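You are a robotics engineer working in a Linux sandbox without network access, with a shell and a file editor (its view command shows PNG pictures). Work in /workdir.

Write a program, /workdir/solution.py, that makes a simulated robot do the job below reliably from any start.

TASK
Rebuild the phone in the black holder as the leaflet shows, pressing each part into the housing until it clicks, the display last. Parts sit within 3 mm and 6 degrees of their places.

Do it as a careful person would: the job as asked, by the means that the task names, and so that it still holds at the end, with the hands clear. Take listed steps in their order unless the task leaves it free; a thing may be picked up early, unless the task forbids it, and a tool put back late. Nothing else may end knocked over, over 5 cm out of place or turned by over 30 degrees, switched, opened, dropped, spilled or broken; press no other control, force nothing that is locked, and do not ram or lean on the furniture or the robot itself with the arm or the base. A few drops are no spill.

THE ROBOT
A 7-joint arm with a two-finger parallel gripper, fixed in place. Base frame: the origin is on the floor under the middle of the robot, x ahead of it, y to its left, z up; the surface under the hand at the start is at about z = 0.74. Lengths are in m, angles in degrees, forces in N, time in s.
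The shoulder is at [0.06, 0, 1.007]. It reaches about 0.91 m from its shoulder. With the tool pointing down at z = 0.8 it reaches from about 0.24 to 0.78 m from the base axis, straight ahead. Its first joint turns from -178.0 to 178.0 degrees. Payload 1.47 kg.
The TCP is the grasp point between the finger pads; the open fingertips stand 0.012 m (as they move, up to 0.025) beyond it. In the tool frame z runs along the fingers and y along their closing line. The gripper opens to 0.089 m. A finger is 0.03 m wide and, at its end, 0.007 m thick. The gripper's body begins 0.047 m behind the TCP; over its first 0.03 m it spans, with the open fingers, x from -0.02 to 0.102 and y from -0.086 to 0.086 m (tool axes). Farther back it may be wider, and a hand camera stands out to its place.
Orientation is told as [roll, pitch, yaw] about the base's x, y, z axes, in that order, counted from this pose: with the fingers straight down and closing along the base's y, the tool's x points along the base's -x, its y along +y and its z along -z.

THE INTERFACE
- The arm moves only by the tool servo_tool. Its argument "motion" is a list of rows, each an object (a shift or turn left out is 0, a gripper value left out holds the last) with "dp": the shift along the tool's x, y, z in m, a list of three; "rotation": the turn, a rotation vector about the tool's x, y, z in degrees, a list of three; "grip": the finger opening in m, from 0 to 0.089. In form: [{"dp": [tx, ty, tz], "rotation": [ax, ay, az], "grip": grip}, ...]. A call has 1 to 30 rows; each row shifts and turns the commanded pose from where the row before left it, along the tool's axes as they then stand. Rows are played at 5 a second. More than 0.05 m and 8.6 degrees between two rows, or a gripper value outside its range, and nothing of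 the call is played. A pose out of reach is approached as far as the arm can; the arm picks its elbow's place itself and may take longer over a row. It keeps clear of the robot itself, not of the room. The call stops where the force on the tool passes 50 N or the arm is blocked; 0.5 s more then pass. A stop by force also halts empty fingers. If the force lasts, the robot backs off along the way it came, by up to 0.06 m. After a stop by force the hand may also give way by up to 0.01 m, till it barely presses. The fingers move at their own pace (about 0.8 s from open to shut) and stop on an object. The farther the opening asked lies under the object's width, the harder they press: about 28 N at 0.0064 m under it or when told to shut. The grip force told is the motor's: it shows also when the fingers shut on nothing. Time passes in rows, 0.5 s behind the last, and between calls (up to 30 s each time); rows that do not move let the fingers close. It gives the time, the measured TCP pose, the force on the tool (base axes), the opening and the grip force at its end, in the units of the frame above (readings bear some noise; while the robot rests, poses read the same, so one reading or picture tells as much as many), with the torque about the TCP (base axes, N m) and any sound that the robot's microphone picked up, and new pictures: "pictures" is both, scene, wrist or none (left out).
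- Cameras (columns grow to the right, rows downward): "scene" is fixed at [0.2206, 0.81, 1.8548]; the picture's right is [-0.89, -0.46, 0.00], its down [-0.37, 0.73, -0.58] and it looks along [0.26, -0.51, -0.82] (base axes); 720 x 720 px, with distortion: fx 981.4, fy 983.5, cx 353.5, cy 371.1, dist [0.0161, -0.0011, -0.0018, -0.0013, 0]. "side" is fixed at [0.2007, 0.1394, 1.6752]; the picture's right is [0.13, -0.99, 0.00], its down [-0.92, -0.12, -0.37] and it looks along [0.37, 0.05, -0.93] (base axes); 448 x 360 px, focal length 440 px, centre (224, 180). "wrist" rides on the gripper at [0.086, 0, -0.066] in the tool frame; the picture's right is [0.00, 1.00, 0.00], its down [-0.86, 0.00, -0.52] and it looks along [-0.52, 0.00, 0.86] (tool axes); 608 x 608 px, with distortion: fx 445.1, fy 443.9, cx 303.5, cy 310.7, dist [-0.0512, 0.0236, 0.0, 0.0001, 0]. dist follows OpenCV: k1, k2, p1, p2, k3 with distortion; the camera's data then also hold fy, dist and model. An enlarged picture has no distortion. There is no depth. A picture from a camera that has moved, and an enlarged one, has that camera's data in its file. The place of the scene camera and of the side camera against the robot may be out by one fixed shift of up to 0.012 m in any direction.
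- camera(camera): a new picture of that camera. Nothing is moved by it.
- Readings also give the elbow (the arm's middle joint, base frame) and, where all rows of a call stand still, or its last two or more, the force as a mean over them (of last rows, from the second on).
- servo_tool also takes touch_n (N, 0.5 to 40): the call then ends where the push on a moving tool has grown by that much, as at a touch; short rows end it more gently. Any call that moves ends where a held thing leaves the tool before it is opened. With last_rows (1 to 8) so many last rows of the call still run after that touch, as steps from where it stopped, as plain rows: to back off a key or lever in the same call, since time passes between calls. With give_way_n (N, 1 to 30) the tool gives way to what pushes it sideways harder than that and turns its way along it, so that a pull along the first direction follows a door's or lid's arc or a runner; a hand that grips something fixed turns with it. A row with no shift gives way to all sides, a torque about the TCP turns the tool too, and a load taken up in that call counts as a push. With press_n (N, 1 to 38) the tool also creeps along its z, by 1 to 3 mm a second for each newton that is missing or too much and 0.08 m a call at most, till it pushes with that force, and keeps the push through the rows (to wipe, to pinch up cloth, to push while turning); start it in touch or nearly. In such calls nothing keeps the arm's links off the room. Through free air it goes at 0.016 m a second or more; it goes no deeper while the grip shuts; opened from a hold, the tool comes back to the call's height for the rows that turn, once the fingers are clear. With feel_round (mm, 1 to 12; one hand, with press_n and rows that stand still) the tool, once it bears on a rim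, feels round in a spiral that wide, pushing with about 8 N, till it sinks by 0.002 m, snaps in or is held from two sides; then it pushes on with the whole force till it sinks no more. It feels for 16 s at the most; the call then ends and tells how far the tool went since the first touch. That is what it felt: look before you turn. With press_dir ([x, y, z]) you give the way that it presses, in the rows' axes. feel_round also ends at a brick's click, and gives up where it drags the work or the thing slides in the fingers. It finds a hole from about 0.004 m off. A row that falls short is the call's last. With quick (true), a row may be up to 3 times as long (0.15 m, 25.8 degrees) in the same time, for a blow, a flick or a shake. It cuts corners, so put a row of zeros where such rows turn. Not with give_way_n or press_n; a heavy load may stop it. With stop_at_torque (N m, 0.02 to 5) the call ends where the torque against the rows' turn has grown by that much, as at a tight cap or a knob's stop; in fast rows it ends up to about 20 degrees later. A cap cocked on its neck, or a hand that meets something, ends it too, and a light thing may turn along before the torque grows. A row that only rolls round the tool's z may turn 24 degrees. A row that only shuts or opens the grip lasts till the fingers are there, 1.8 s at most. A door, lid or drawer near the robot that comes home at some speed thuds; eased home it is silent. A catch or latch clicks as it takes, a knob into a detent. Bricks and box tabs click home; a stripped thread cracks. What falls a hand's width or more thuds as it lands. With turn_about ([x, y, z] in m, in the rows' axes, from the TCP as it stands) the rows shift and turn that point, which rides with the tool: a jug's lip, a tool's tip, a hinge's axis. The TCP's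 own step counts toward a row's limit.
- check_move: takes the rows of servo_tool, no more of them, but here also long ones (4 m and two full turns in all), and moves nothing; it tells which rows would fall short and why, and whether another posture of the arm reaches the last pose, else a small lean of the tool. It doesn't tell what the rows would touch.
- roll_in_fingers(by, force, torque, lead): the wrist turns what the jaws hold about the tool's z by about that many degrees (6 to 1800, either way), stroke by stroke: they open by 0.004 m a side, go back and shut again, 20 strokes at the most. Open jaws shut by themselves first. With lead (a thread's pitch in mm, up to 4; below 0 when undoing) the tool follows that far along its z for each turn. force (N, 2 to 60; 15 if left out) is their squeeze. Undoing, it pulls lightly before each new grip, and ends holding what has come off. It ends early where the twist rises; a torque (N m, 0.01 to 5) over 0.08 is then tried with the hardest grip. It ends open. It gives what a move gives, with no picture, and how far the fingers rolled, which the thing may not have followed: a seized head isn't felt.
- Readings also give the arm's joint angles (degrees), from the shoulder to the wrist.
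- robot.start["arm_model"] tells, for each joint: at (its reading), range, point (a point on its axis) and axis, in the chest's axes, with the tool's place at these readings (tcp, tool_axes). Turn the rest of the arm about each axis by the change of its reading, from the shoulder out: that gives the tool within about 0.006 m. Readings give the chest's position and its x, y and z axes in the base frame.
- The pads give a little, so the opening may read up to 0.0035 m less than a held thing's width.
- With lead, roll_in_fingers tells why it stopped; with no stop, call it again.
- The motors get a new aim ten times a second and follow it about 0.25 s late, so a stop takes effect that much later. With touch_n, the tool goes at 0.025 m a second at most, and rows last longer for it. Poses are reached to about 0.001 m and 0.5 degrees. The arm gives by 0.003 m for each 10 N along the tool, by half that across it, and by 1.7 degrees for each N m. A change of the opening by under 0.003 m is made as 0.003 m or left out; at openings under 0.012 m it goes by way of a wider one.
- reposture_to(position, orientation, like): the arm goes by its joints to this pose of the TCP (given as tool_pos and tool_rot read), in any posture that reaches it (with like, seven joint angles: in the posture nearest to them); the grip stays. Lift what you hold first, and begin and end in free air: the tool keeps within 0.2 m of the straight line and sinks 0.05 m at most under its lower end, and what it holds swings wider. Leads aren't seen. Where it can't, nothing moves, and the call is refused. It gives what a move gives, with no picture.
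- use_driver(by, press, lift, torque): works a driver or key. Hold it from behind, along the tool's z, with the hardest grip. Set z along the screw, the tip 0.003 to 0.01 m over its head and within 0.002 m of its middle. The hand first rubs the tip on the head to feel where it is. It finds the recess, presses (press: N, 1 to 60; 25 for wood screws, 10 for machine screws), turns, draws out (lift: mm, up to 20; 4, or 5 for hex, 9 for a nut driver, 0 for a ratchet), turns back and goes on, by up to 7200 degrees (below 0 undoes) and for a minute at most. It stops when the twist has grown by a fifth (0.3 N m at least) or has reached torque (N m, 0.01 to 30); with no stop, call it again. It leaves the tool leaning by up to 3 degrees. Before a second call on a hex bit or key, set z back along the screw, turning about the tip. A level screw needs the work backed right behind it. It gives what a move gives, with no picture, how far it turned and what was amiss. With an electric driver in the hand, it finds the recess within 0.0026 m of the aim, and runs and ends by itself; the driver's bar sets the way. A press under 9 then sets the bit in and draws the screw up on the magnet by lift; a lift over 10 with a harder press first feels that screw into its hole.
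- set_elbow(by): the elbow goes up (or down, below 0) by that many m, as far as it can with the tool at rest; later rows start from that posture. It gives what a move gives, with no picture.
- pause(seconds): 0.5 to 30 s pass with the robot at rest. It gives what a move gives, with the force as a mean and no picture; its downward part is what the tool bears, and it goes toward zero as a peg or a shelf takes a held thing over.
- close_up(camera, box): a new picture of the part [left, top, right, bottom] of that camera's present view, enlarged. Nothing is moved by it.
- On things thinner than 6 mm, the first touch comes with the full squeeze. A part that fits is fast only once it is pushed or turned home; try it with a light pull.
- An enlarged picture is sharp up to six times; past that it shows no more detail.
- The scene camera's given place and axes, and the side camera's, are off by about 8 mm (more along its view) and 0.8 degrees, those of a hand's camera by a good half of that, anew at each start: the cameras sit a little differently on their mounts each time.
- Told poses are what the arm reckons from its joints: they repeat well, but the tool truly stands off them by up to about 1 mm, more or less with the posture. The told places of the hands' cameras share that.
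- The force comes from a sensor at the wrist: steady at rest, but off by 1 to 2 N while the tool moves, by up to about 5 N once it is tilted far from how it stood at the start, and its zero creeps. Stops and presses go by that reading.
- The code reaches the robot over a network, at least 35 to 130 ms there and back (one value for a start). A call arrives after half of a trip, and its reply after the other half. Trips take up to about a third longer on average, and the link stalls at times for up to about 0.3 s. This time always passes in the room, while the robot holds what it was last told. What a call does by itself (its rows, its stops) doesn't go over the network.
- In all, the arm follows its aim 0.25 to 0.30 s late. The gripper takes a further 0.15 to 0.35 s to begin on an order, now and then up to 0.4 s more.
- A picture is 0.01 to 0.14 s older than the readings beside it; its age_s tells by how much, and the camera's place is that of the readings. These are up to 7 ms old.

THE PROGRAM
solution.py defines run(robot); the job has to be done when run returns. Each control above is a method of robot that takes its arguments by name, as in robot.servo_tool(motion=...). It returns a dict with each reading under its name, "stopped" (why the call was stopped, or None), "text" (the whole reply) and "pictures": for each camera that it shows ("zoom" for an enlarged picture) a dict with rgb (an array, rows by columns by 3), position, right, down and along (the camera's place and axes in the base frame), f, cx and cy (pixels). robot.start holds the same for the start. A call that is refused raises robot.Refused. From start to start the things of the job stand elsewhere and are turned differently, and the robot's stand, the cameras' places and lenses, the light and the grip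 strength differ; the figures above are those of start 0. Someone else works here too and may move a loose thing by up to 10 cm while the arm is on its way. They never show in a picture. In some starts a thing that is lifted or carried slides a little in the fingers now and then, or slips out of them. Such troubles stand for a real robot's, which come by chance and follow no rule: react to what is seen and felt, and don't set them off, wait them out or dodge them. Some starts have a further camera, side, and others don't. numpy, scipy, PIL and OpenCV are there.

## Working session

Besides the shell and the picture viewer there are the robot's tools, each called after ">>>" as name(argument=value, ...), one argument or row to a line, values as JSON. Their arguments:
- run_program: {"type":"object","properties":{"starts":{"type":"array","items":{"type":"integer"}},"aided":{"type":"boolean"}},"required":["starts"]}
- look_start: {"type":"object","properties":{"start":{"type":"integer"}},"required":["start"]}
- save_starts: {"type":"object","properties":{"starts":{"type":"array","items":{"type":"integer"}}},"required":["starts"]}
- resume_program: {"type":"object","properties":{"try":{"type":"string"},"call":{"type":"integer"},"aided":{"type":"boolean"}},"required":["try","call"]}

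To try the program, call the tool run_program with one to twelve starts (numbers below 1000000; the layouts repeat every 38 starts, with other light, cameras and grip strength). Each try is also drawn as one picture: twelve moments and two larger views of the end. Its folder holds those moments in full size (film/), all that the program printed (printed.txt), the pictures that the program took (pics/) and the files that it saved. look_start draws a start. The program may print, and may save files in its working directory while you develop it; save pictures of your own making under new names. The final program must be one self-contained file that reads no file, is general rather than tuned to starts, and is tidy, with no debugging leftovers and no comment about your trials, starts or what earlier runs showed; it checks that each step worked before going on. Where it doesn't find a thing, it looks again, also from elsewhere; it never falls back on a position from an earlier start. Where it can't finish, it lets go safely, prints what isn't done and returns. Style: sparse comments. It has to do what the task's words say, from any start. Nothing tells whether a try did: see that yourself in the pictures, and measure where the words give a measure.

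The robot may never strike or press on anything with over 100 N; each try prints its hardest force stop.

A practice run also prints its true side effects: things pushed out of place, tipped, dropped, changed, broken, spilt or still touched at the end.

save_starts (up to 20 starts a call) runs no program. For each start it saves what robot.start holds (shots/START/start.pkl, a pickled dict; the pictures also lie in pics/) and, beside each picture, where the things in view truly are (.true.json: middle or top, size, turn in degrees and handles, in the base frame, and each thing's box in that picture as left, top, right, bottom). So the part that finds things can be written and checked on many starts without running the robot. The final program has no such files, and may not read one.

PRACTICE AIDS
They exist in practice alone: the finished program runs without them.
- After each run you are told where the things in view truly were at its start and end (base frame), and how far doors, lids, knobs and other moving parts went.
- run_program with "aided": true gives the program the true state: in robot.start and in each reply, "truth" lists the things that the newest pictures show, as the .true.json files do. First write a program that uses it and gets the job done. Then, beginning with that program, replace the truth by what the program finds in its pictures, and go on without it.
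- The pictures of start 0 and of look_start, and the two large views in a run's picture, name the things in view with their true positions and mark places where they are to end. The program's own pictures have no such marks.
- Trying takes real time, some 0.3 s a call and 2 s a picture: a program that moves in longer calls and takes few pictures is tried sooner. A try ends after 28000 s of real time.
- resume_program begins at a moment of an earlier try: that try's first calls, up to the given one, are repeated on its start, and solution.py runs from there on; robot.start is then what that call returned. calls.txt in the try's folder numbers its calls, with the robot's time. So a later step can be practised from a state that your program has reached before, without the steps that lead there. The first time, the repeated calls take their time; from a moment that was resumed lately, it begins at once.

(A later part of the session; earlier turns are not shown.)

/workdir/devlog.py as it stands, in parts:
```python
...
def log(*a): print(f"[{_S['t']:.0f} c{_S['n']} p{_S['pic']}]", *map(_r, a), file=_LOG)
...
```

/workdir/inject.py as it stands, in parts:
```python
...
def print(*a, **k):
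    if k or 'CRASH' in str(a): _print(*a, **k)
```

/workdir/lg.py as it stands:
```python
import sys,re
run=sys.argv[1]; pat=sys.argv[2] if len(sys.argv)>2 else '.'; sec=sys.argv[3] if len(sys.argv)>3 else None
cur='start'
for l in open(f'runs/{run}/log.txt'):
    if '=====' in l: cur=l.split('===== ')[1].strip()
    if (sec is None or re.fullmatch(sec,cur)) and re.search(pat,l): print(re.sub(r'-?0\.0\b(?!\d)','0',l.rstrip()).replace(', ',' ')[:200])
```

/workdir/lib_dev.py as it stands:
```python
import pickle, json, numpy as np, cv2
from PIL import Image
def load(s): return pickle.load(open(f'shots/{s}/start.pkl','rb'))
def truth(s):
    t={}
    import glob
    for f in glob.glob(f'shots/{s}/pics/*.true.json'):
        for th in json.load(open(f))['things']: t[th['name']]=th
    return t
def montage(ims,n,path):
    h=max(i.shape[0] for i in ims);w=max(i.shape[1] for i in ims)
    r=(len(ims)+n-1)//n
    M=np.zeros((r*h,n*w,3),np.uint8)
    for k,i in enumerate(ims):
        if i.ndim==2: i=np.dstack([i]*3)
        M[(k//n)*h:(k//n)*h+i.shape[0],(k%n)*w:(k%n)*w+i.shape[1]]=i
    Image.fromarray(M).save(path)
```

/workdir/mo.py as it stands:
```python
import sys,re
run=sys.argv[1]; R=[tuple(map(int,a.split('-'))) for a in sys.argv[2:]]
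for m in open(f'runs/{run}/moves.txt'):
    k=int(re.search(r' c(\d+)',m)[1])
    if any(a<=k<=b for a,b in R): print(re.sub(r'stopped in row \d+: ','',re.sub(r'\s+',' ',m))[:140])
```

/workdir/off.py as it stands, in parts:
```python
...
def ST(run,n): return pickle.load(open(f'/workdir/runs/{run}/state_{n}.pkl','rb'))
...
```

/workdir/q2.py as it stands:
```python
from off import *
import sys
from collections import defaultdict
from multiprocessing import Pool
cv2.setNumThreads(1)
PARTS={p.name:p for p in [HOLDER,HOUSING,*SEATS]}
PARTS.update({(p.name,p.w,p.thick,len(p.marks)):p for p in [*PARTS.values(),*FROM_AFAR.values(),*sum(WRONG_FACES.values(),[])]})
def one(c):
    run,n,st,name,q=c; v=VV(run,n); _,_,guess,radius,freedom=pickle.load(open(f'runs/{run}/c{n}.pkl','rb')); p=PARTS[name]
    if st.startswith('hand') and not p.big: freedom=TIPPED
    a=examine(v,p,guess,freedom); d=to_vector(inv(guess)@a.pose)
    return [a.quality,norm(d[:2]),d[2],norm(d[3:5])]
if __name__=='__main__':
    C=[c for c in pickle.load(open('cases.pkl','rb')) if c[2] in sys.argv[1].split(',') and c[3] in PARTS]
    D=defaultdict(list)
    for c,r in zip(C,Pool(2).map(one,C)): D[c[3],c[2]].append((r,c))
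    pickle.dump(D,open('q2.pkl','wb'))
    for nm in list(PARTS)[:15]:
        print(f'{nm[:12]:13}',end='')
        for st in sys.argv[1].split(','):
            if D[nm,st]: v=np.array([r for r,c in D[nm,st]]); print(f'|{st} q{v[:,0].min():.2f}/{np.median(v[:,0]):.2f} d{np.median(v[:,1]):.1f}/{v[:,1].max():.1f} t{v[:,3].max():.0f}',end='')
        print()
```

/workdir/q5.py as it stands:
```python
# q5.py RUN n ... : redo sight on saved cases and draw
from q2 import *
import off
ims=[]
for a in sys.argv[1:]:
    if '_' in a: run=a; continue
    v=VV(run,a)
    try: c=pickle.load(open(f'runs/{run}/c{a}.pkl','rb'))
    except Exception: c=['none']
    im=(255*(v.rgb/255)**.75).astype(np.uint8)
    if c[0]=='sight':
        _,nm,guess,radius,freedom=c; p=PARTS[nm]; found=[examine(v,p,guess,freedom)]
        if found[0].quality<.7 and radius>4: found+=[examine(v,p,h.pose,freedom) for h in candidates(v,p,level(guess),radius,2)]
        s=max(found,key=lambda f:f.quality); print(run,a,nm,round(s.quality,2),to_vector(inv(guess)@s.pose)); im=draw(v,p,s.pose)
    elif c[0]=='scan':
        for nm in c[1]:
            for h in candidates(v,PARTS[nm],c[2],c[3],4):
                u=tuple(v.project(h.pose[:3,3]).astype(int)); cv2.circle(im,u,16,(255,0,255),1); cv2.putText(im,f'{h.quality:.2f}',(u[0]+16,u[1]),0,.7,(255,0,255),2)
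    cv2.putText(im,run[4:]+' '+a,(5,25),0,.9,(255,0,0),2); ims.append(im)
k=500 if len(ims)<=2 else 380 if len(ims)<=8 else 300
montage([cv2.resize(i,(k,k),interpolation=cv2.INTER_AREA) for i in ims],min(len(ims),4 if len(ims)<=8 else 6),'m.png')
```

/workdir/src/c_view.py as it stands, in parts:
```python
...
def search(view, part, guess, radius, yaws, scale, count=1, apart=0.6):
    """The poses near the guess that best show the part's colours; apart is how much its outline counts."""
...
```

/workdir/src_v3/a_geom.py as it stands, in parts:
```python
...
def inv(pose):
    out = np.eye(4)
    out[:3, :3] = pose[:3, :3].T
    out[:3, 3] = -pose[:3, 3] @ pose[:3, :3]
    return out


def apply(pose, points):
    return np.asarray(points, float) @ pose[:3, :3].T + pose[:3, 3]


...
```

View /workdir/m.png

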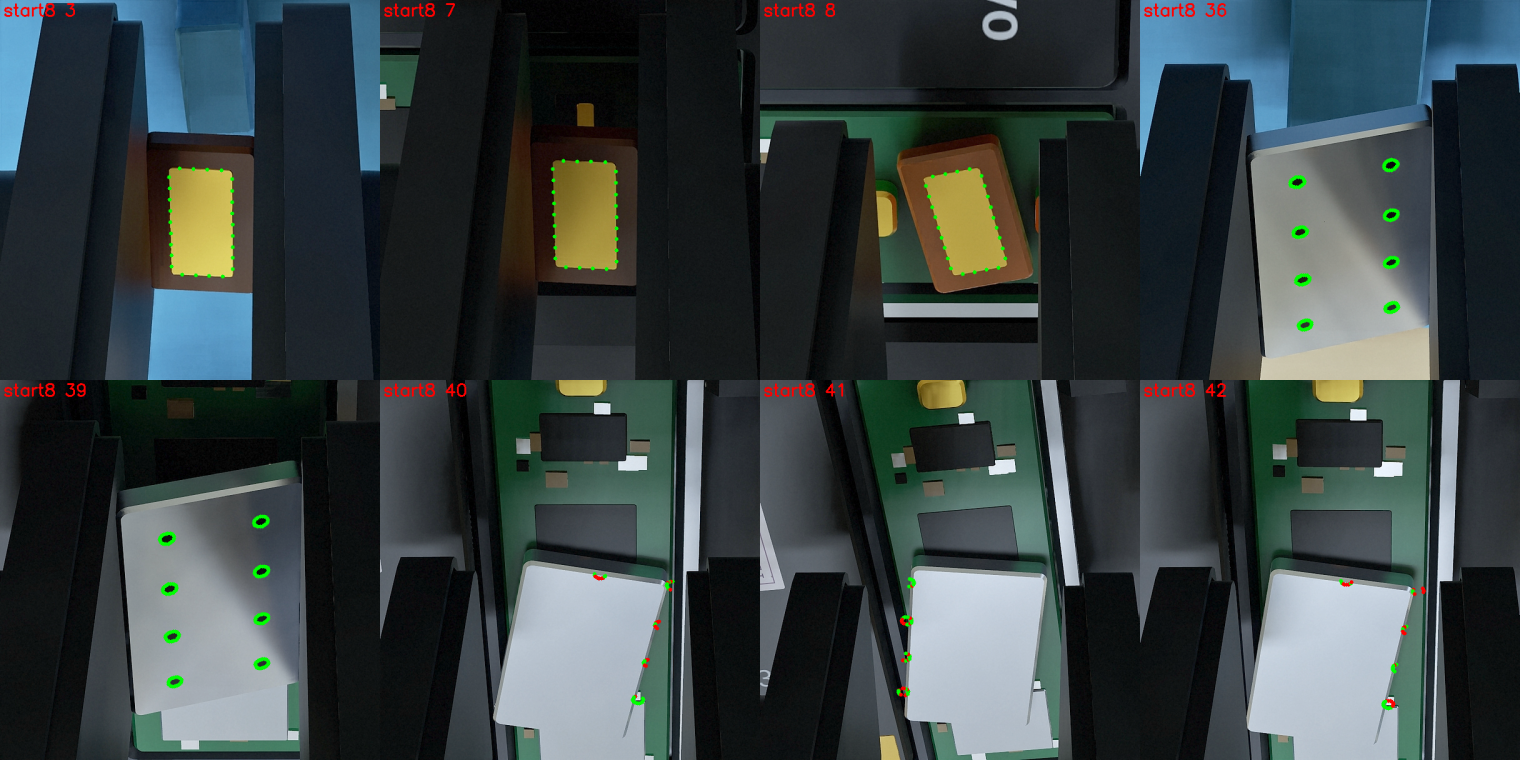

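```bash
cd /workdir && python lg.py 037_start8 . start | awk -F'p' '{print}' | grep -n "" | sed -n '121,400p' | grep -v "sight shield can \[\[0\.[0-3]" | grep -v "sight overturned shield can \[\[0\.[0-4]" | cut -c1-190 | head -90
```

```text
121:[959 c671 p48] squared 3.37 13.6 0
123:[968 c677 p49] squared 2.77 15.2 3.3
125:[971 c680 p50] SQ shield can None None
126:[977 c683 p50] felt 0.43
127:[986 c690 p50] push [0.28 -0.03 0.5 0.48 0.67 -0.03] [-7.72 -3.29 27.93] False
128:[988 c692 p50] TROUBLE misplaced
129:[988 c692 p50] plan shield can [26.08 [180 0 42 1 10]] [655.31 223.4 758.57 0 0 -90.31]
131:[995 c696 p51] TROUBLE the shield can is not where it was seen
138:[1004 c708 p59] sight overturned shield can [[0.99 [-0.08 0.04 -0.08 0 0 -0.37]]]
141:[1004 c710 p61] found overturned shield can 2.6 [644.64 223.59 758.49 0 0 -90.32]
142:[1004 c710 p61] plan overturned shield can [48.79 [180 -4.0 60 1 10]] [644.64 223.59 758.49 0 0 -90.32]
143:[1015 c713 p62] sight overturned shield can [[0.92 [-0.37 -0.62 -3.74 0 0 0.01]]]
144:[1020 c715 p62] touch 4.37 0.56
145:[1021 c716 p62] plan overturned shield can [44.98 [180 -4.0 60 1 10]] [644.16 223.22 759.13 0 0 -90.31]
146:[1025 c720 p63] sight overturned shield can [[0.95 [-0.48 0.19 0 0.19 -11.52 -0.02]]]
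147:[1034 c726 p63] depth 3.85 3.66 [-1.37 -1.47 3.76]
148:[1037 c729 p64] sight overturned shield can [[0.85 [0 0.48 0.1 0.06 4.2 -0.08]]]
152:[1066 c747 p69] sight shield can [[0 [0 0 0 0 0 0]] [0 [-0.41 4.05 0 0 0 30]] [0 [0.38 1.29 0 0 0 0]]]
153:[1066 c748 p70] sight shield can [[0 [0 0 0 0 0 0]] [0 [-0.63 0.08 0 0 0 30]]]
154:[1066 c749 p71] sight shield can [[0 [0 0 0 0 0 0]] [0 [0.18 3.98 0 0 0 0]] [0 [0.58 0.83 0 0 0 -50]]]
155:[1066 c750 p72] sight overturned shield can [[0.78 [0 0.59 -1.54 0 0 0.56]]]
159:[1074 c757 p77] sight shield can [[0 [0 0 0 0 0 0]] [0 [0.54 4.0 0 0 0 30]] [0.01 [0.56 0.74 0.21 0 0 -19.58]]]
160:[1074 c758 p78] sight shield can [[0 [0 0 0 0 0 0]] [0 [0.98 3.81 0 0 0 0]] [0 [-0.6 1.6 0 0 0 40]]]
161:[1074 c759 p79] sight shield can [[0 [0 0 0 0 0 0]] [0 [0.42 -1.05 0 0 0 30]] [0 [2.11 1.43 0 0 0 -40]]]
162:[1074 c760 p80] sight overturned shield can [[0.79 [-0.07 0.36 -1.21 0 0 0.47]]]
163:[1082 c764 p82] sight shield can [[0 [0 0 0 0 0 0]] [0 [3.2 -1.45 0 0 0 -40]] [0 [2.05 -0.49 0 0 0 10]]]
164:[1082 c765 p83] sight shield can [[0 [0 0 0 0 0 0]] [0 [-4.23 -4.1 0 0 0 0]] [0 [-1.17 -2.82 0 0 0 -80]]]
165:[1082 c766 p84] sight shield can [[0 [0 0 0 0 0 0]] [0 [-3.29 4.34 0.07 0 0 60.15]] [0 [2.12 -2.35 0 0 0 0]]]
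166:[1082 c767 p85] sight shield can [[0 [0 0 0 0 0 0]] [0 [-0.9 2.26 0 0 0 40]] [0.01 [-1.53 -0.05 -0.02 0 0 69.97]]]
168:[1082 c769 p87] sight shield can [[0 [0 0 0 0 0 0]] [0 [-1.36 3.19 0 0 0 10]] [0 [-1.2 -1.7 0 0 0 -30]]]
171:[1091 c775 p91] sight shield can [[0.4 [1.12 -2.81 0.69 0 0 4.67]] [0.3 [0.27 4.11 1.33 0 0 7.45]] [0.41 [0.93 -2.79 -0.51 0 0 4.81]]]
174:[1091 c778 p94] sight shield can [[0 [0 0 0 0 0 0]] [0 [0 -3.25 0 0 0 0]] [0.13 [-3.85 0.42 0.02 0 0 0.01]]]
180:[1099 c787 p101] sight shield can [[0 [0 0 0 0 0 0]] [0 [-2.68 -4.81 0 0 0 30]] [0 [0.4 -3.42 0 0 0 -30]]]
181:[1099 c788 p102] sight overturned shield can [[0.9 [1.86 -2.19 17.44 -17.34 2.68 -1.17]]]
182:[1099 c789 p103] sight overturned shield can [[0.79 [-2.72 -7.32 21.95 9.12 29.82 4.62]]]
195:[1118 c809 p118] sight overturned shield can [[0.89 [1.61 5.76 17.78 15.22 1.91 -3.22]]]
202:[1130 c820 p126] sight overturned shield can [[0.55 [0.58 0.06 -1.3 0 0 0.02]] [0.55 [0.59 0.05 -1.33 0 0 0]]]
203:[1130 c821 p127] sight overturned shield can [[0.5 [-1.97 2.44 0.75 0 0 0.03]] [0.5 [3.09 -2.71 0.29 0 0 -89.97]] [0.5 [-1.96 2.4 0.65 0 0 0.02]]]
205:[1130 c823 p129] sight overturned shield can [[0.5 [1.77 2.39 0.34 0 0 4.93]] [0.5 [-2.78 -3.03 0.35 0 0 -84.96]] [0.48 [1.79 2.42 0.26 0 0 4.92]]]
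215:[1144 c837 p140] sight overturned shield can [[0.6 [-0.73 0.33 0.99 0 0 2.14]] [0.58 [-0.72 0.26 1.16 0 0 2.09]]]
219:[1144 c841 p144] sight overturned shield can [[0.51 [-0.27 -0.96 0.85 0 0 4.14]] [0.49 [-0.18 -0.53 -0.4 0 0 7.1]]]
222:[1156 c847 p148] sight shield can [[0 [0 0 0 0 0 0]] [0 [4.27 2.5 0 0 0 40]] [0 [1.04 0.64 0 0 0 -70]]]
223:[1156 c848 p149] sight shield can [[0 [0 0 0 0 0 0]] [0 [-3.56 0.29 0 0 0 20]] [0 [-2.42 -1.25 0 0 0 20]]]
225:[1156 c850 p151] sight shield can [[0 [0 0 0 0 0 0]] [0 [-3.29 2.64 0 0 0 30]] [0 [-2.18 0.99 0 0 0 20]]]
226:[1156 c851 p152] sight overturned shield can [[0.58 [-0.69 3.55 -0.4 0 0 0.8]] [0.58 [-0.69 3.55 -0.4 0 0 0.8]]]
243:[1182 c874 p171] sight shield can [[0.45 [-4.13 0.03 0.13 0 0 -1.65]] [0.16 [-0.12 0.42 -0.93 0 0 -2.54]] [0.18 [-1.2 -2.86 0.53 0 0 -96.7]]]
248:[1182 c879 p176] sight overturned shield can [[0.51 [0.38 -0.82 2.93 0 0 4.1]] [0.55 [0.42 -0.82 3.09 0 0 4.07]] [0.53 [0.34 -0.62 2.86 0 0 3.99]]]
257:[1194 c891 p186] sight overturned shield can [[0.52 [-0.24 -1.12 2.23 0 0 -0.1]] [0.58 [-0.52 2.02 0.7 0 0 -0.24]] [0.21 [1.0 2.41 0.33 0 0 64.92]]]
258:[1194 c892 p187] sight overturned shield can [[0.63 [0.47 1.56 0.75 0 0 -0.23]] [0.64 [0.24 1.17 -0.45 0 0 -0.28]] [0.34 [-1.16 -0.09 -0.62 0 0 25.72]]]
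259:[1194 c893 p188] sight overturned shield can [[0.57 [-0.82 -2.46 0.82 0 0 -0.22]] [0.58 [-0.51 -1.02 2.33 0 0 -0.51]] [0.3 [1.66 -0.82 0.19 0 0 -38.75]]]
261:[1194 c895 p190] sight overturned shield can [[0.6 [-0.42 0.12 1.9 0 0 -0.15]] [0.57 [-0.58 0.12 1.11 0 0 -0.15]]]
262:[1194 c896 p191] sight overturned shield can [[0.57 [-0.06 -2.5 1.29 0 0 -0.18]] [0.6 [-0.36 -2.82 -0.29 0 0 -0.23]] [0.59 [0.05 -2.65 1.87 0 0 -0.21]]]
269:[1204 c906 p199] sight overturned shield can [[0.69 [-0.27 0.34 1.89 0 0 4.01]] [0.66 [-0.27 0.3 1.76 0 0 3.97]]]
270:[1204 c907 p200] sight overturned shield can [[0.66 [0.83 0.18 2.69 0 0 3.85]] [0.59 [0.77 0.07 2.23 0 0 3.84]]]
271:[1204 c908 p201] sight overturned shield can [[0.6 [0.63 -0.73 1.88 0 0 4.08]] [0.6 [0.61 -0.78 1.69 0 0 3.97]] [0.16 [-1.19 1.55 0.87 0 0 -61.89]]]
272:[1204 c909 p202] sight overturned shield can [[0.62 [-0.84 -0.14 0.92 0 0 -0.97]] [0.63 [-0.82 -0.07 1.19 0 0 -0.97]]]
273:[1204 c910 p203] sight overturned shield can [[0.6 [0.42 0.38 0.4 0 0 4.06]] [0.6 [0.49 0.62 1.08 0 0 4.13]]]
293:[1234 c935 p224] TROUBLE the shield can is nowhere to be seen
296:[1245 c943 p228] sight shield can [[0 [0 0 0 0 0 0]] [0 [-1.44 4.0 0 0 0 20]] [0 [0.29 1.27 0 0 0 0]]]
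298:[1245 c945 p230] sight shield can [[0 [0 0 0 0 0 0]] [0 [-1.6 0.2 0 0 0 30]] [0 [0.84 2.04 0 0 0 -40]]]
300:[1245 c947 p232] sight overturned shield can [[0.95 [0.24 0.41 0.29 -0.41 -25.23 0.62]]]
303:[1245 c949 p234] found overturned shield can 2.6 [460.36 232.03 751.19 -20.07 -19.44 -87.75]
304:[1245 c949 p234] plan overturned shield can [63.07 [180 -4.0 60 1 10]] [460.36 232.03 751.19 -20.07 -19.44 -87.75]
305:[1259 c953 p235] sight overturned shield can [[0.88 [3.88 -0.67 3.53 0 0 -0.03]]]
306:[1259 c953 p235] plan overturned shield can [61.62 [180 -4.0 60 1 10]] [459.75 230.03 756.04 -20.07 -19.45 -87.78]
307:[1262 c956 p236] sight overturned shield can [[0.81 [-1.61 0.32 -2.09 1.63 1.72 -1.15]]]
308:[1269 c960 p236] depth 4.15 4.12 [-0.85 -1.76 0.95]
309:[1272 c962 p236] TROUBLE the overturned shield can slipped out
312:[1283 c972 p240] sight shield can [[0 [0 0 0 0 0 0]] [0 [2.8 -2.63 0 0 0 50]] [0 [1.64 0.27 0 0 0 -60]]]
315:[1283 c975 p243] sight shield can [[0 [0 0 0 0 0 0]] [0 [-4.52 3.9 0 0 0 10]]]
316:[1283 c976 p244] sight overturned shield can [[0.76 [0.09 0.52 -1.78 0 0 0.39]]]
319:[1290 c982 p248] sight shield can [[0 [0 0 0 0 0 0]] [0 [0.05 4.03 0 0 0 30]] [0 [0.96 1.59 0 0 0 10]]]
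322:[1290 c985 p251] sight shield can [[0 [0 0 0 0 0 0]] [0 [-0.1 -0.16 0 0 0 30]]]
323:[1290 c986 p252] sight overturned shield can [[0.93 [0.28 0.36 0.15 2.54 -25.0 -0.11]]]
326:[1290 c988 p254] found overturned shield can 2.6 [460.3 232.41 751.06 -17.61 -21.6 -88.49]
327:[1290 c988 p254] plan overturned shield can [103.15 [180 4.0 60 1 10]] [460.3 232.41 751.06 -17.61 -21.6 -88.49]
328:[1304 c992 p255] sight overturned shield can [[0.86 [2.64 -1.1 1.76 0 0 -0.37]]]
329:[1304 c992 p255] plan overturned shield can [103.68 [180 4.0 60 1 10]] [459.1 230.75 753.72 -17.55 -21.68 -88.85]
330:[1307 c995 p256] sight overturned shield can [[0.81 [-1.21 -0.12 -1.29 1.15 2.74 -0.76]]]
331:[1313 c999 p256] depth 4.59 4.27 [-0.52 -1.75 0.89]
332:[1316 c1001 p256] TROUBLE the overturned shield can slipped out
336:[1327 c1012 p261] sight shield can [[0 [0 0 0 0 0 0]] [0 [3.94 -1.85 0 0 0 60]] [0 [2.52 0.11 0 0 0 -60]]]
337:[1327 c1013 p262] sight shield can [[0 [0 0 0 0 0 0]] [0 [-4.08 3.61 0 0 0 10]] [0 [-2.54 0.9 0 0 0 -10]]]
338:[1327 c1014 p263] sight shield can [[0 [0 0 0 0 0 0]] [0 [-4.36 0.81 0 0 0 30]] [0 [-1.9 2.21 0 0 0 -40]]]
339:[1327 c1015 p264] sight overturned shield can [[0.98 [-0.01 0.47 -1.14 0.86 -23.09 0.2]]]
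342:[1335 c1021 p268] sight shield can [[0 [0 0 0 0 0 0]] [0 [0.39 4.16 0 0 0 30]] [0 [1.37 1.58 0 0 0 0]]]
345:[1335 c1024 p271] sight shield can [[0 [0 0 0 0 0 0]] [0 [0.25 -0.43 0 0 0 30]]]
346:[1335 c1025 p272] sight overturned shield can [[0.91 [0.18 0.43 2.58 -2.05 -26.44 0.95]]]
347:[1343 c1029 p274] sight shield can [[0 [0 0 0 0 0 0]] [0 [3.61 -0.88 0 0 0 -40]] [0 [2.79 -0.58 0 0 0 10]]]
348:[1343 c1030 p275] sight shield can [[0 [0 0 0 0 0 0]] [0 [-2.43 -4.19 0 0 0 10]] [0 [0.83 -2.59 0 0 0 -70]]]
```

```bash
cd /workdir && cat > t6.py <<'E'
import sys,re,glob,ast
from collections import defaultdict
D=defaultdict(list)
for pre in sys.argv[1:]:
  for d in sorted(glob.glob(f'runs/{pre}*')):
    L=[l for l in open(d+'/log.txt')]
    plan=None;hand=None
    for i,l in enumerate(L):
        w=l.split('] ',1)[1]
        if w.startswith('plan'): plan=re.search(r'\[[\d.]+, (\[.*?\])',w)[1]
        if w.startswith('sight'): hand=w
        if w.startswith('put') and i+1<len(L) and 'sight' in L[i+1]:
            put=ast.literal_eval(w[4:]); m=re.search(r'sight (.*?) (\[.*)',L[i+1]); s=max(ast.literal_eval(m[2])); h=max(ast.literal_eval(hand[hand.index('['):]))
            D[m[1]].append((d[5:],plan,put,s,h))
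for k in ('display link','shield can','motor bracket','link cover'):
    print(k)
    for d,plan,put,s,h in D[k]: print(f'  {d:12} {plan:26} put {put[0]:5.1f}{put[1]:5.1f}{put[2]:5.1f} roll {h[1][3]:5.1f}{h[1][4]:5.1f} | q {s[0]:.2f} {s[1][0]:5.1f}{s[1][1]:5.1f} yaw {s[1][5]:5.1f}')
E
python t6.py 032
```

```text
display link
  032_start1   [180, 0, 6, 1, 10]         put   0.5  0.4  3.4 roll  -0.0 -0.0 | q 1.00   0.1 -0.2 yaw  -0.6
  032_start11  [180, 0, 6, 1, 10]         put  -0.2  0.6  4.2 roll   0.0 -0.0 | q 1.00   0.4 -0.6 yaw   4.5
  032_start14  [180, 0, 6, 1, 10]         put  -0.8  0.4  3.9 roll  -0.0  0.0 | q 1.00   0.3 -0.2 yaw   0.3
  032_start2   [180, 0, 6, 1, 10]         put  -0.3  0.3  3.5 roll  -0.0 -0.0 | q 1.00   0.2 -0.5 yaw   1.8
  032_start29  [180, 0, 6, 1, 10]         put   0.7 -0.2  3.5 roll  -0.0 -0.0 | q 1.00   1.0  0.2 yaw  -0.4
  032_start3   [180, 0, 6, 1, 10]         put  -0.1  0.5  3.4 roll  -0.0 -0.0 | q 1.00   0.5 -0.1 yaw  -0.5
  032_start30  [180, 0, 6, 1, 10]         put  -0.3  0.5  3.9 roll  -0.0  0.0 | q 1.00   0.8 -0.3 yaw   4.4
  032_start35  [180, 0, 6, 1, 10]         put  -0.1 -0.0  4.1 roll   0.0 -0.0 | q 1.00   0.6 -0.0 yaw   0.5
  032_start4   [180, 0, 6, 1, 10]         put  -0.4 -0.1  3.9 roll   0.0 -0.0 | q 1.00   0.9 -0.8 yaw   5.0
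  032_start5   [180, 0, 6, 1, 10]         put  -0.4 -0.4  4.2 roll  -0.0 -0.0 | q 1.00   0.3  0.1 yaw   2.2
  032_start7   [180, 0, 6, 1, 10]         put  -0.3  0.2  4.0 roll   0.0 -0.0 | q 1.00   0.5 -0.4 yaw   0.1
  032_start8   [180, 0, 6, 1, 10]         put   0.4 -0.2  4.1 roll   0.0  0.0 | q 1.00   0.5  0.0 yaw   0.1
shield can
  032_start1   [90, 0, 0, 1, 10]          put   0.0  0.1  3.3 roll  -0.0  0.0 | q 1.00  -0.2 -0.4 yaw   0.4
  032_start11  [90, 0, 0, 1, 10]          put  -0.3 -0.1  4.6 roll  -0.0 -0.0 | q 1.00  -0.4 -1.2 yaw   1.1
  032_start14  [180, 0, 6, 1, 10]         put   0.4  0.3  3.0 roll  -2.4 -2.0 | q 1.00   0.7  0.4 yaw  -0.5
  032_start2   [180, 0, 6, 1, 10]         put   1.4 -0.0  6.4 roll  -0.0 -0.0 | q 0.99  -0.3  0.1 yaw   0.5
  032_start29  [90, 0, 0, 1, 10]          put  -0.0 -0.4  3.2 roll  -1.2  4.0 | q 1.00  -0.6 -0.5 yaw   0.3
  032_start3   [90, 0, 0, 1, 10]          put   0.2  0.1  3.4 roll  -0.0  0.0 | q 1.00   0.0 -0.1 yaw   1.1
  032_start30  [90, 0, 0, 1, 10]          put   0.1 -0.0  3.7 roll   0.3 -3.0 | q 1.00  -0.4 -0.1 yaw   0.1
  032_start35  [90, 0, 0, 1, 10]          put   0.1  0.1  3.2 roll  -2.1  4.1 | q 1.00  -0.4 -0.0 yaw  -0.2
  032_start4   [90, 0, 0, 1, 10]          put  -0.3  0.3  4.8 roll  -0.0  0.0 | q 1.00  -0.1 -0.6 yaw  -0.7
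  032_start5   [90, 0, 0, 1, 10]          put  -0.1  0.0  4.1 roll  -3.2  0.5 | q 1.00   0.0  1.9 yaw   0.9
  032_start5   [180, 0, 42, 1, 10]        put  -0.1  0.2  1.1 roll  -0.0 -0.0 | q 1.00   0.2  0.2 yaw   0.2
  032_start7   [90, 0, 0, 1, 10]          put  -0.3  0.1  3.9 roll   0.0 -0.0 | q 1.00  -0.7 -0.5 yaw  -0.1
  032_start8   [180, 0, 6, 1, 10]         put   0.8  0.4  1.8 roll   0.0 -0.0 | q 1.00  -0.2  0.7 yaw   0.3
motor bracket
  032_start1   [0, 0, 0, 1, 10]           put  -0.2  0.4  1.6 roll  -8.1 -0.6 | q 0.86  -0.4  0.7 yaw   0.7
  032_start11  [0, 0, 0, 1, 10]           put   0.0  0.1  3.6 roll   0.0  0.0 | q 0.80   0.2  1.0 yaw  -0.2
  032_start14  [0, 0, 0, 1, 10]           put  -0.3 -0.0  2.0 roll  -5.0 -0.8 | q 0.85  -2.1  0.7 yaw  -0.6
  032_start2   [0, 0, 0, 1, 10]           put  -0.7  0.2  2.6 roll  -0.0 -0.0 | q 0.86   0.1  1.1 yaw   0.1
  032_start29  [0, 0, 0, 1, 10]           put   0.6  0.1  3.0 roll  -0.0 -0.0 | q 0.88  -0.4  0.8 yaw  -0.7
  032_start3   [180, 0, 18, 1, 10]        put  -0.1  0.7  3.1 roll   9.2  0.7 | q 0.85   0.1  1.4 yaw  -0.4
  032_start30  [0, 0, -6, 1, 10]          put   0.5 -0.1  1.3 roll  -8.2 -0.9 | q 0.89   0.6  0.8 yaw   0.6
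  032_start35  [0, 0, 0, 1, 10]           put   0.1  0.4  2.6 roll   0.0 -0.0 | q 0.94  -0.5  1.1 yaw   0.5
  032_start4   [0, 0, 0, 1, 10]           put  -0.3 -0.1  3.4 roll   0.0  0.0 | q 0.93   0.4  0.8 yaw  -0.4
  032_start5   [0, 0, 0, 1, 10]           put  -0.8 -0.4  3.2 roll  -9.8 -1.0 | q 0.97   0.4  0.5 yaw   0.4
  032_start7   [0, 0, 0, 1, 10]           put   0.6  0.5  2.2 roll  -5.1 -0.7 | q 0.89   0.2  0.8 yaw   0.4
  032_start8   [0, 0, -6, 1, 10]          put  -0.7  0.6  2.5 roll  -0.0  0.0 | q 0.97   0.9  1.0 yaw   0.0
link cover
  032_start1   [180, 0, 0, 1, 10]         put  -0.3 -0.4  4.0 roll  -0.0 -0.0 | q 0.93   0.6  0.0 yaw   0.9
  032_start11  [180, 0, 0, 1, 10]         put   0.3 -0.8  3.8 roll  -5.8  0.1 | q 0.94   0.5 -0.3 yaw   1.2
  032_start14  [180, 0, 0, 1, 10]         put  -0.5 -0.5  3.8 roll   0.0  0.0 | q 0.89   0.8 -0.1 yaw   2.4
  032_start2   [180, 0, 0, 1, 10]         put  -0.1  0.5  4.2 roll  -0.0  0.0 | q 0.78   1.1  0.8 yaw   1.1
  032_start29  [180, 0, 0, 1, 10]         put   0.1 -0.1  3.8 roll   0.0 -0.0 | q 0.88  -0.8 -0.1 yaw   0.3
  032_start3   [180, 0, 0, 1, 10]         put   0.0  0.5  3.8 roll  -0.0 -0.0 | q 0.89   0.5 -0.3 yaw   1.3
  032_start30  [180, 0, 0, 1, 10]         put  -0.3 -0.5  4.2 roll   0.4  5.1 | q 0.83  -0.3 -0.1 yaw   0.4
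  032_start35  [180, 0, 0, 1, 10]         put  -0.3  0.2  4.6 roll  -0.6 -5.6 | q 0.88   1.0  0.0 yaw  -1.4
  032_start4   [180, 0, 0, 1, 10]         put  -0.5 -0.5  3.5 roll  -0.0 -0.0 | q 0.94   0.3 -0.3 yaw  -1.0
  032_start5   [180, 0, 0, 1, 10]         put   0.1  0.2  3.6 roll   0.0 -0.0 | q 0.94   0.8  0.4 yaw  -3.6
  032_start7   [180, 0, 0, 1, 10]         put   0.3  0.1  3.9 roll   0.0 -0.0 | q 0.94   0.6  0.1 yaw  -1.1
  032_start8   [180, 0, 0, 1, 10]         put  -0.2 -0.1  4.0 roll  -0.0  0.0 | q 0.89   0.8 -0.2 yaw  -0.9
```

```bash
cd /workdir && python q5.py 037_start8 63 64 72 232 235 236; python mo.py 037_start8 729-745
```

```text
037_start8 63 ('overturned shield can', 16, 2.6, 0) 0.95 [ -0.48   0.19  -0.     0.2  -11.51  -0.02]
037_start8 64 ('overturned shield can', 16, 2.6, 0) 0.85 [ 0.    0.48  0.09  0.07  4.21 -0.08]
037_start8 72 ('overturned shield can', 16, 2.6, 0) 0.78 [ 0.    0.59 -1.54 -0.    0.    0.51]
037_start8 232 ('overturned shield can', 16, 2.6, 0) 0.95 [  0.23   0.42  -0.39  -0.68 -24.91   0.59]
037_start8 235 ('overturned shield can', 16, 2.6, 0) 0.83 [ 0.73 -0.56 -0.69  0.   -0.   -0.09]
037_start8 236 ('overturned shield can', 16, 2.6, 0) 0.83 [-1.66  0.32 -2.17  1.48  1.74 -1.06]
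[1041.0 c730] [460.4 260. 797.3] tip 769.64 tw 57 F [-0.7 -1.2 0.8] g 26.0 10.2 [ 45 24 -6 115 -15 54 -42] 
[1042.2 c731] [459.2 261.3 791.3] tip 763.62 tw 57 F [-0.72 -1.14 0.44] g 26.0 10.2 [ 45 24 -6 115 -15 53 -42] 
[1048.0 c732] [459.4 261.2 768.6] tip 740.92 tw 57 F [-1.1 -1.2 1. ] g 26.0 10.5 [ 45 27 -6 115 -15 50 -41] the force on the tool changed by
[1049.7 c733] [459.4 261.2 768.6] tip 741.14 tw 57 F [-0.9 -1.11 0.65] g 32.4 0.1 [ 45 27 -6 115 -15 50 -41] 
[1050.9 c734] [459.5 261.1 780.4] tip 752.94 tw 57 F [-0.7 -0.9 0.3] g 32.4 0.1 [ 44 26 -6 115 -15 52 -41] 
[1051.8 c735] [458.6 260.8 809.8] tip 782.35 tw 57 F [-0.7 -1.2 0.5] g 32.4 0.1 [ 44 22 -6 115 -15 56 -42] 
[1056.0 c736] [459. 222.9 807.1] tip 783.46 tw -29 F [-1. -1.1 0.7] g 0.0 20.1 [ 44 13 -14 131 6 37 25] 
[1057.5 c737] [459.7 223. 777.6] tip 753.95 tw -29 F [-0.57 -1.03 0.62] g 0.0 20.3 [ 43 17 -13 131 7 33 23] 
[1059.7 c738] [459.5 246.6 777.7] tip 754.05 tw -31 F [-0.8 -1.2 0.7] g 0.0 21.0 [ 44 19 -12 128 7 34 26] 
[1060.6 c739] [459. 246.6 787.8] tip 764.15 tw -31 F [-0.8 -1.3 0.5] g 0.0 20.2 [ 44 17 -12 128 7 35 26] 
[1061.4 c740] [459. 246.4 807.1] tip 783.45 tw -31 F [-0.7 -1.1 0.7] g 0.0 20.0 [ 45 15 -13 128 5 38 27] 
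[1064.8 c741] [ 404. 207.9 1092.8] tip 1075.38 tw 0 F [-0.8 -1.4 0.9] g 88.4 0.1 [ 48 -38 -13 139 -13 50 10] 
[1066.1 c742] [ 404.5 207.8 1092.6] tip 1075.19 tw 0 F [-0.65 -1.41 0.69] g 88.4 0.0 [ 48 -38 -13 139 -13 50 10] 
```

View /workdir/m.png

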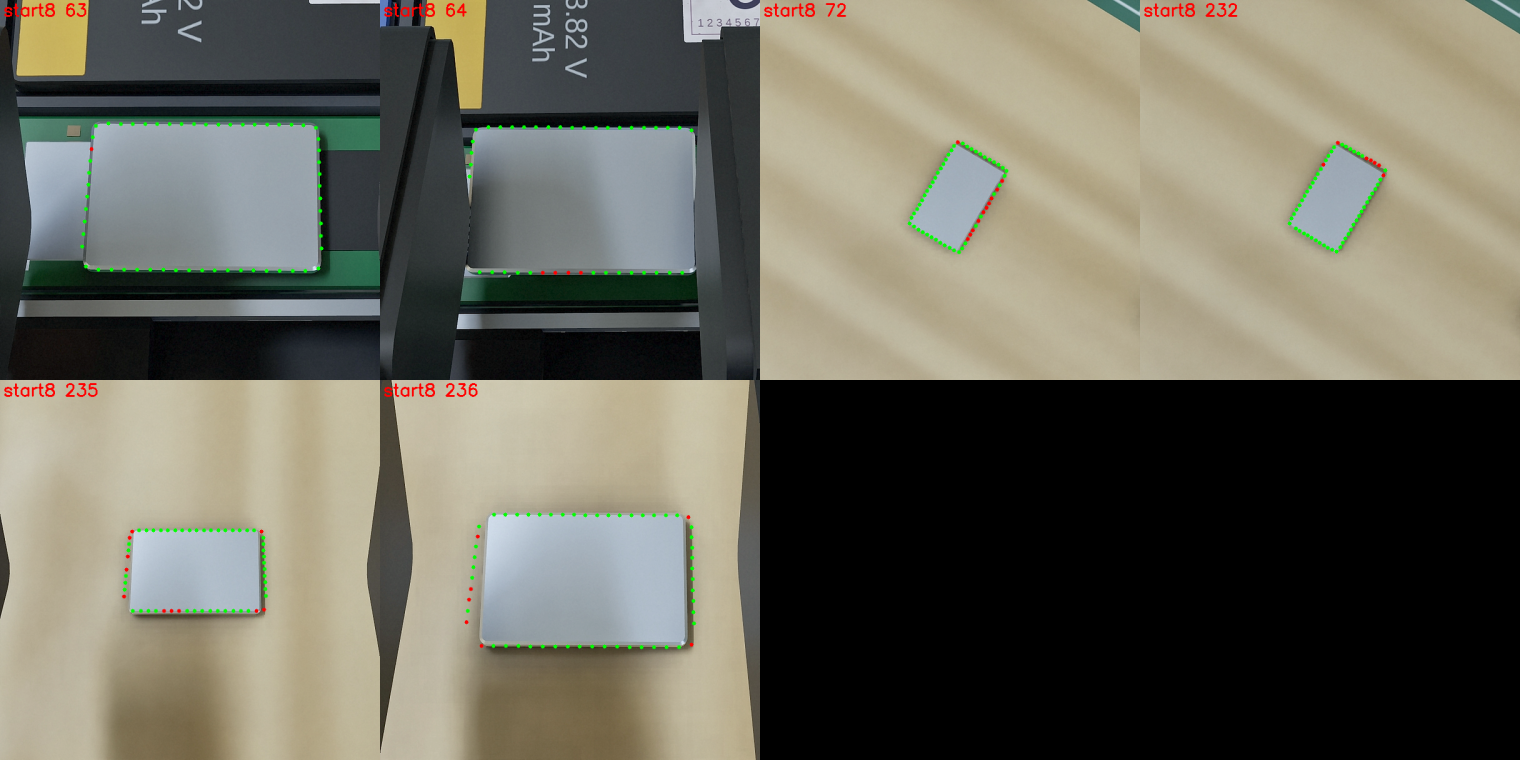

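```bash
cd /workdir && cat q2.py | head -40; cat off.py | head -30; ls runs | tail -20
```

```text
from off import *
import sys
from collections import defaultdict
from multiprocessing import Pool
cv2.setNumThreads(1)
PARTS={p.name:p for p in [HOLDER,HOUSING,*SEATS]}
PARTS.update({(p.name,p.w,p.thick,len(p.marks)):p for p in [*PARTS.values(),*FROM_AFAR.values(),*sum(WRONG_FACES.values(),[])]})
def one(c):
    run,n,st,name,q=c; v=VV(run,n); _,_,guess,radius,freedom=pickle.load(open(f'runs/{run}/c{n}.pkl','rb')); p=PARTS[name]
    if st.startswith('hand') and not p.big: freedom=TIPPED
    a=examine(v,p,guess,freedom); d=to_vector(inv(guess)@a.pose)
    return [a.quality,norm(d[:2]),d[2],norm(d[3:5])]
if __name__=='__main__':
    C=[c for c in pickle.load(open('cases.pkl','rb')) if c[2] in sys.argv[1].split(',') and c[3] in PARTS]
    D=defaultdict(list)
    for c,r in zip(C,Pool(2).map(one,C)): D[c[3],c[2]].append((r,c))
    pickle.dump(D,open('q2.pkl','wb'))
    for nm in list(PARTS)[:15]:
        print(f'{nm[:12]:13}',end='')
        for st in sys.argv[1].split(','):
            if D[nm,st]: v=np.array([r for r,c in D[nm,st]]); print(f'|{st} q{v[:,0].min():.2f}/{np.median(v[:,0]):.2f} d{np.median(v[:,1]):.1f}/{v[:,1].max():.1f} t{v[:,3].max():.0f}',end='')
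        print()
import glob as _g
for _f in sorted(_g.glob('/workdir/src/*.py')): exec(compile(open(_f).read(),_f,'exec'))
from lib_dev import *
np.set_printoptions(precision=2,suppress=True,linewidth=200)
def L(run,n): return pickle.load(open(_g.glob(f'/workdir/runs/{run}*/{n}.pkl')[0],'rb'))
def draw(view,part,pose,im=None,k=1):
    im=cv2.resize((255*(view.rgb/255)**.75).astype(np.uint8),None,fx=k,fy=k) if im is None else im
    e=find_edges(view,part,pose,0.35); r=misfit(e,pose)
    for u,rr in zip(view.project(apply(pose,e.points)),r):
        cv2.circle(im,tuple(((u+.5)*k-.5).round().astype(int)),3,(0,255,0) if abs(rr)<0.15 else (255,0,0),-1)
    return im
NAMES={'phone housing':HOUSING,'main board':BOARD,'flat battery':BATTERY,'main camera':CAMERA,'earpiece':EARPIECE,'selfie camera':SELFIE,'loudspeaker':SPEAKER,'charging module':CHARGER,'vibration motor':MOTOR,'shield can':SHIELD,'display link':LINK,'link cover':COVER,'motor bracket':BRACKET,'display panel':DISPLAY}
def P16(s,n): return pickle.load(open(f'/workdir/runs/016_start{s}/{n}.pkl','rb'))
S16=[2,3,4,7,8,11,14,17,18,20,25,28]
def tposes(s):
    return {NAMES[n]:lying(t['centre'][0]*1000,t['centre'][1]*1000,t['centre'][2]*1000-NAMES[n].thick/2 if t['tilt'] else t['foot_top_z'][0]*1000,t['yaw']) for n,t in truth(s%38).items() if n in NAMES}
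def log(*a): print(*a)
def VV(run,n,wb=True):
    d=pickle.load(open(_g.glob(f'/workdir/runs/{run}/v{n}.pkl')[0],'rb')); v=View.__new__(View); v.__dict__.update(d); v.blurred={}
    v.rgb=np.float32(cv2.imdecode(d['jpg'],1)); v.clear=cv2.imdecode(d['mask'],0)
    if wb and int(run[:3])<28: v.rgb=np.float32(np.minimum(v.rgb*GAIN(run),255))
    return v
def ST(run,n): return pickle.load(open(f'/workdir/runs/{run}/state_{n}.pkl','rb'))
import functools,re
@functools.cache
def GAIN(run):
    H=ST(run,'survey')['holder']; cs=[]
    for l in [l for l in open(f'/workdir/runs/{run}/log.txt') if '] shot' in l]:
        rgb,clear,_=from_above(VV(run,re.search(r' p(\d+)',l)[1],False),H@shift(z=14),90,130,0.5); cs.append((np.median(rgb[clear],0)+1)/PLATE_TINT)
    return np.mean(cs)/np.mean(cs,0)
031_start12
031_start13
031_start15
032_start1
032_start11
032_start14
032_start2
032_start29
032_start3
032_start30
032_start35
032_start4
032_start5
032_start7
032_start8
033_start8
034_start35
035_start3
036_start30
037_start8
```

```bash
cd /workdir && cat > t7.py <<'E'
# where the tool stood (housing frame) when each thin part was put
from off import *
import sys,re,ast,glob
for name in sys.argv[2:]:
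  print(name)
  for d in sorted(sum((glob.glob(f'runs/{p}*') for p in sys.argv[1].split(',')),[])):
    try: ph=ST(d[5:],'display')['phone']
    except Exception: continue
    L=open(d+'/log.txt').readlines(); M={int(re.search(r' c(\d+)',m)[1]):m for m in open(d+'/moves.txt')}
    for i,l in enumerate(L):
        w=l.split('] ',1)[1]
        if w.startswith('depth'): dep=w.split()[1]
        if w.startswith('put') and 'sight '+name in L[i+1]:
            c=int(re.search(r' c(\d+)',l)[1]); m=M[c]; p=np.array(re.search(r'\] \[(.*?)\]',m)[1].split(),float); tip=float(re.search(r'tip (\S+)',m)[1])
            felt=[x.split()[-1] for x in L[i:i+4] if 'felt' in x]
            print(' ',d[9:],apply(inv(ph),p),'tip',round(tip-ph[2,3],2),'depth',dep,'put',ast.literal_eval(w[4:])[2],'felt',felt)
E
python t7.py 032 "display link" "shield can" "link cover" "motor bracket"
```

```text
display link
  start1 [15.37 30.08 30.77] tip 5.1 depth 3.82 put 3.39 felt ['0.96']
  start11 [14.03 31.28 30.89] tip 5.18 depth 4.44 put 4.22 felt ['0.99']
  start14 [14.09 29.85 31.04] tip 5.21 depth 3.99 put 3.9 felt ['0.81']
  start2 [15.09 30.85 30.97] tip 5.18 depth 3.74 put 3.51 felt ['0.68']
  start29 [14.53 30.2  30.81] tip 5.05 depth 4.0 put 3.54 felt ['1.15']
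  start3 [13.39 30.71 31.34] tip 5.63 depth 3.8 put 3.44 felt ['1.23']
  start30 [13.24 30.17 30.87] tip 5.02 depth 4.38 put 3.87 felt ['1.2']
  start35 [14.38 30.75 31.28] tip 5.6 depth 4.02 put 4.14 felt ['1.91']
  start4 [13.44 30.62 30.87] tip 5.11 depth 3.9 put 3.87 felt ['1.27']
  start5 [15.08 30.11 31.08] tip 5.32 depth 4.54 put 4.22 felt ['0.9']
  start7 [14.14 29.8  31.01] tip 5.21 depth 4.24 put 4.03 felt ['0.3']
  start8 [14.08 29.74 31.  ] tip 5.28 depth 4.46 put 4.11 felt ['0.77']
shield can
  start1 [17.77 -5.33 29.97] tip 5.43 depth 4.03 put 3.28 felt ['1.34']
  start11 [17.96 -3.92 30.29] tip 5.73 depth 4.82 put 4.64 felt ['1.87']
  start14 [14.29 -6.15 29.74] tip 4.01 depth 4.26 put 3.03 felt ['1.41']
  start2 [18.47 -6.26 32.37] tip 6.59 depth 4.18 put 6.37 felt ['1.65']
  start29 [17.61 -5.39 29.91] tip 5.35 depth 3.89 put 3.18 felt ['1.26']
  start3 [17.45 -3.48 30.44] tip 5.87 depth 4.13 put 3.42 felt ['1.25']
  start30 [16.97 -5.63 30.17] tip 5.68 depth 4.15 put 3.66 felt ['1.7']
  start35 [18.83 -3.26 30.48] tip 5.81 depth 4.0 put 3.22 felt ['1.59']
  start4 [17.51 -5.56 30.37] tip 5.86 depth 4.63 put 4.77 felt ['1.89']
  start5 [18.81 -2.19 30.48] tip 5.88 depth 4.61 put 4.12 felt ['1.36']
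  start5 [23.61 -5.08 32.98] tip 5.14 depth 2.4 put 1.06 felt ['1.45']
  start7 [17.95 -4.51 30.01] tip 5.36 depth 4.45 put 3.93 felt ['1.54']
  start8 [14.25 -5.96 29.8 ] tip 4.1 depth 3.78 put 1.82 felt ['1.92']
link cover
  start1 [16.26 29.97 30.37] tip 5.96 depth 4.37 put 3.95 felt ['0.57']
  start11 [15.63 30.38 30.09] tip 5.57 depth 4.34 put 3.77 felt ['0.89']
  start14 [15.99 29.66 30.54] tip 6.01 depth 3.96 put 3.8 felt ['1.24']
  start2 [18.09 31.14 30.67] tip 6.19 depth 4.14 put 4.21 felt ['0.97']
  start29 [17.33 30.61 30.11] tip 5.5 depth 4.46 put 3.78 felt ['0.61']
  start3 [16.39 30.92 30.64] tip 6.05 depth 3.95 put 3.79 felt ['0.94']
  start30 [19.14 29.47 29.87] tip 5.3 depth 4.62 put 4.2 felt ['0.77']
  start35 [15.48 31.25 30.78] tip 6.36 depth 4.67 put 4.64 felt ['1.18']
  start4 [16.54 30.13 29.87] tip 5.44 depth 4.4 put 3.47 felt ['1.17']
  start5 [16.38 30.61 30.38] tip 5.94 depth 4.05 put 3.64 felt ['0.98']
  start7 [16.64 30.4  30.51] tip 6.02 depth 4.15 put 3.86 felt ['0.61']
  start8 [16.68 30.44 30.6 ] tip 6.08 depth 4.16 put 3.95 felt ['1.2']
motor bracket
  start1 [-11.86 -52.15  29.47] tip 4.95 depth 3.88 put 1.62 felt ['-0.5']
  start11 [-12.21 -51.94  29.79] tip 5.32 depth 4.88 put 3.61 felt ['0.15']
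  start14 [-11.12 -53.27  29.84] tip 5.3 depth 4.18 put 2.05 felt ['-0.69']
  start2 [-12.67 -52.06  29.57] tip 5.05 depth 4.04 put 2.62 felt ['0.69']
  start29 [-10.24 -52.04  29.31] tip 4.79 depth 4.59 put 3.03 felt ['-0.34']
  start3 [ -6.76 -51.43  32.84] tip 5.05 depth 4.39 put 3.07 felt ['0.78']
  start30 [-10.88 -52.36  30.17] tip 4.34 depth 3.94 put 1.26 felt ['-0.21']
  start35 [-10.64 -51.01  29.98] tip 5.34 depth 3.89 put 2.58 felt ['0.01']
  start4 [-12.27 -52.1   29.77] tip 5.32 depth 4.46 put 3.42 felt ['0.79']
  start5 [-11.54 -51.62  29.68] tip 5.19 depth 4.74 put 3.23 felt ['0.49']
  start7 [-10.78 -52.13  29.51] tip 4.99 depth 3.81 put 2.19 felt ['-0.08']
  start8 [ -8.86 -51.81  30.2 ] tip 4.42 depth 4.64 put 2.46 felt ['0.22']
```

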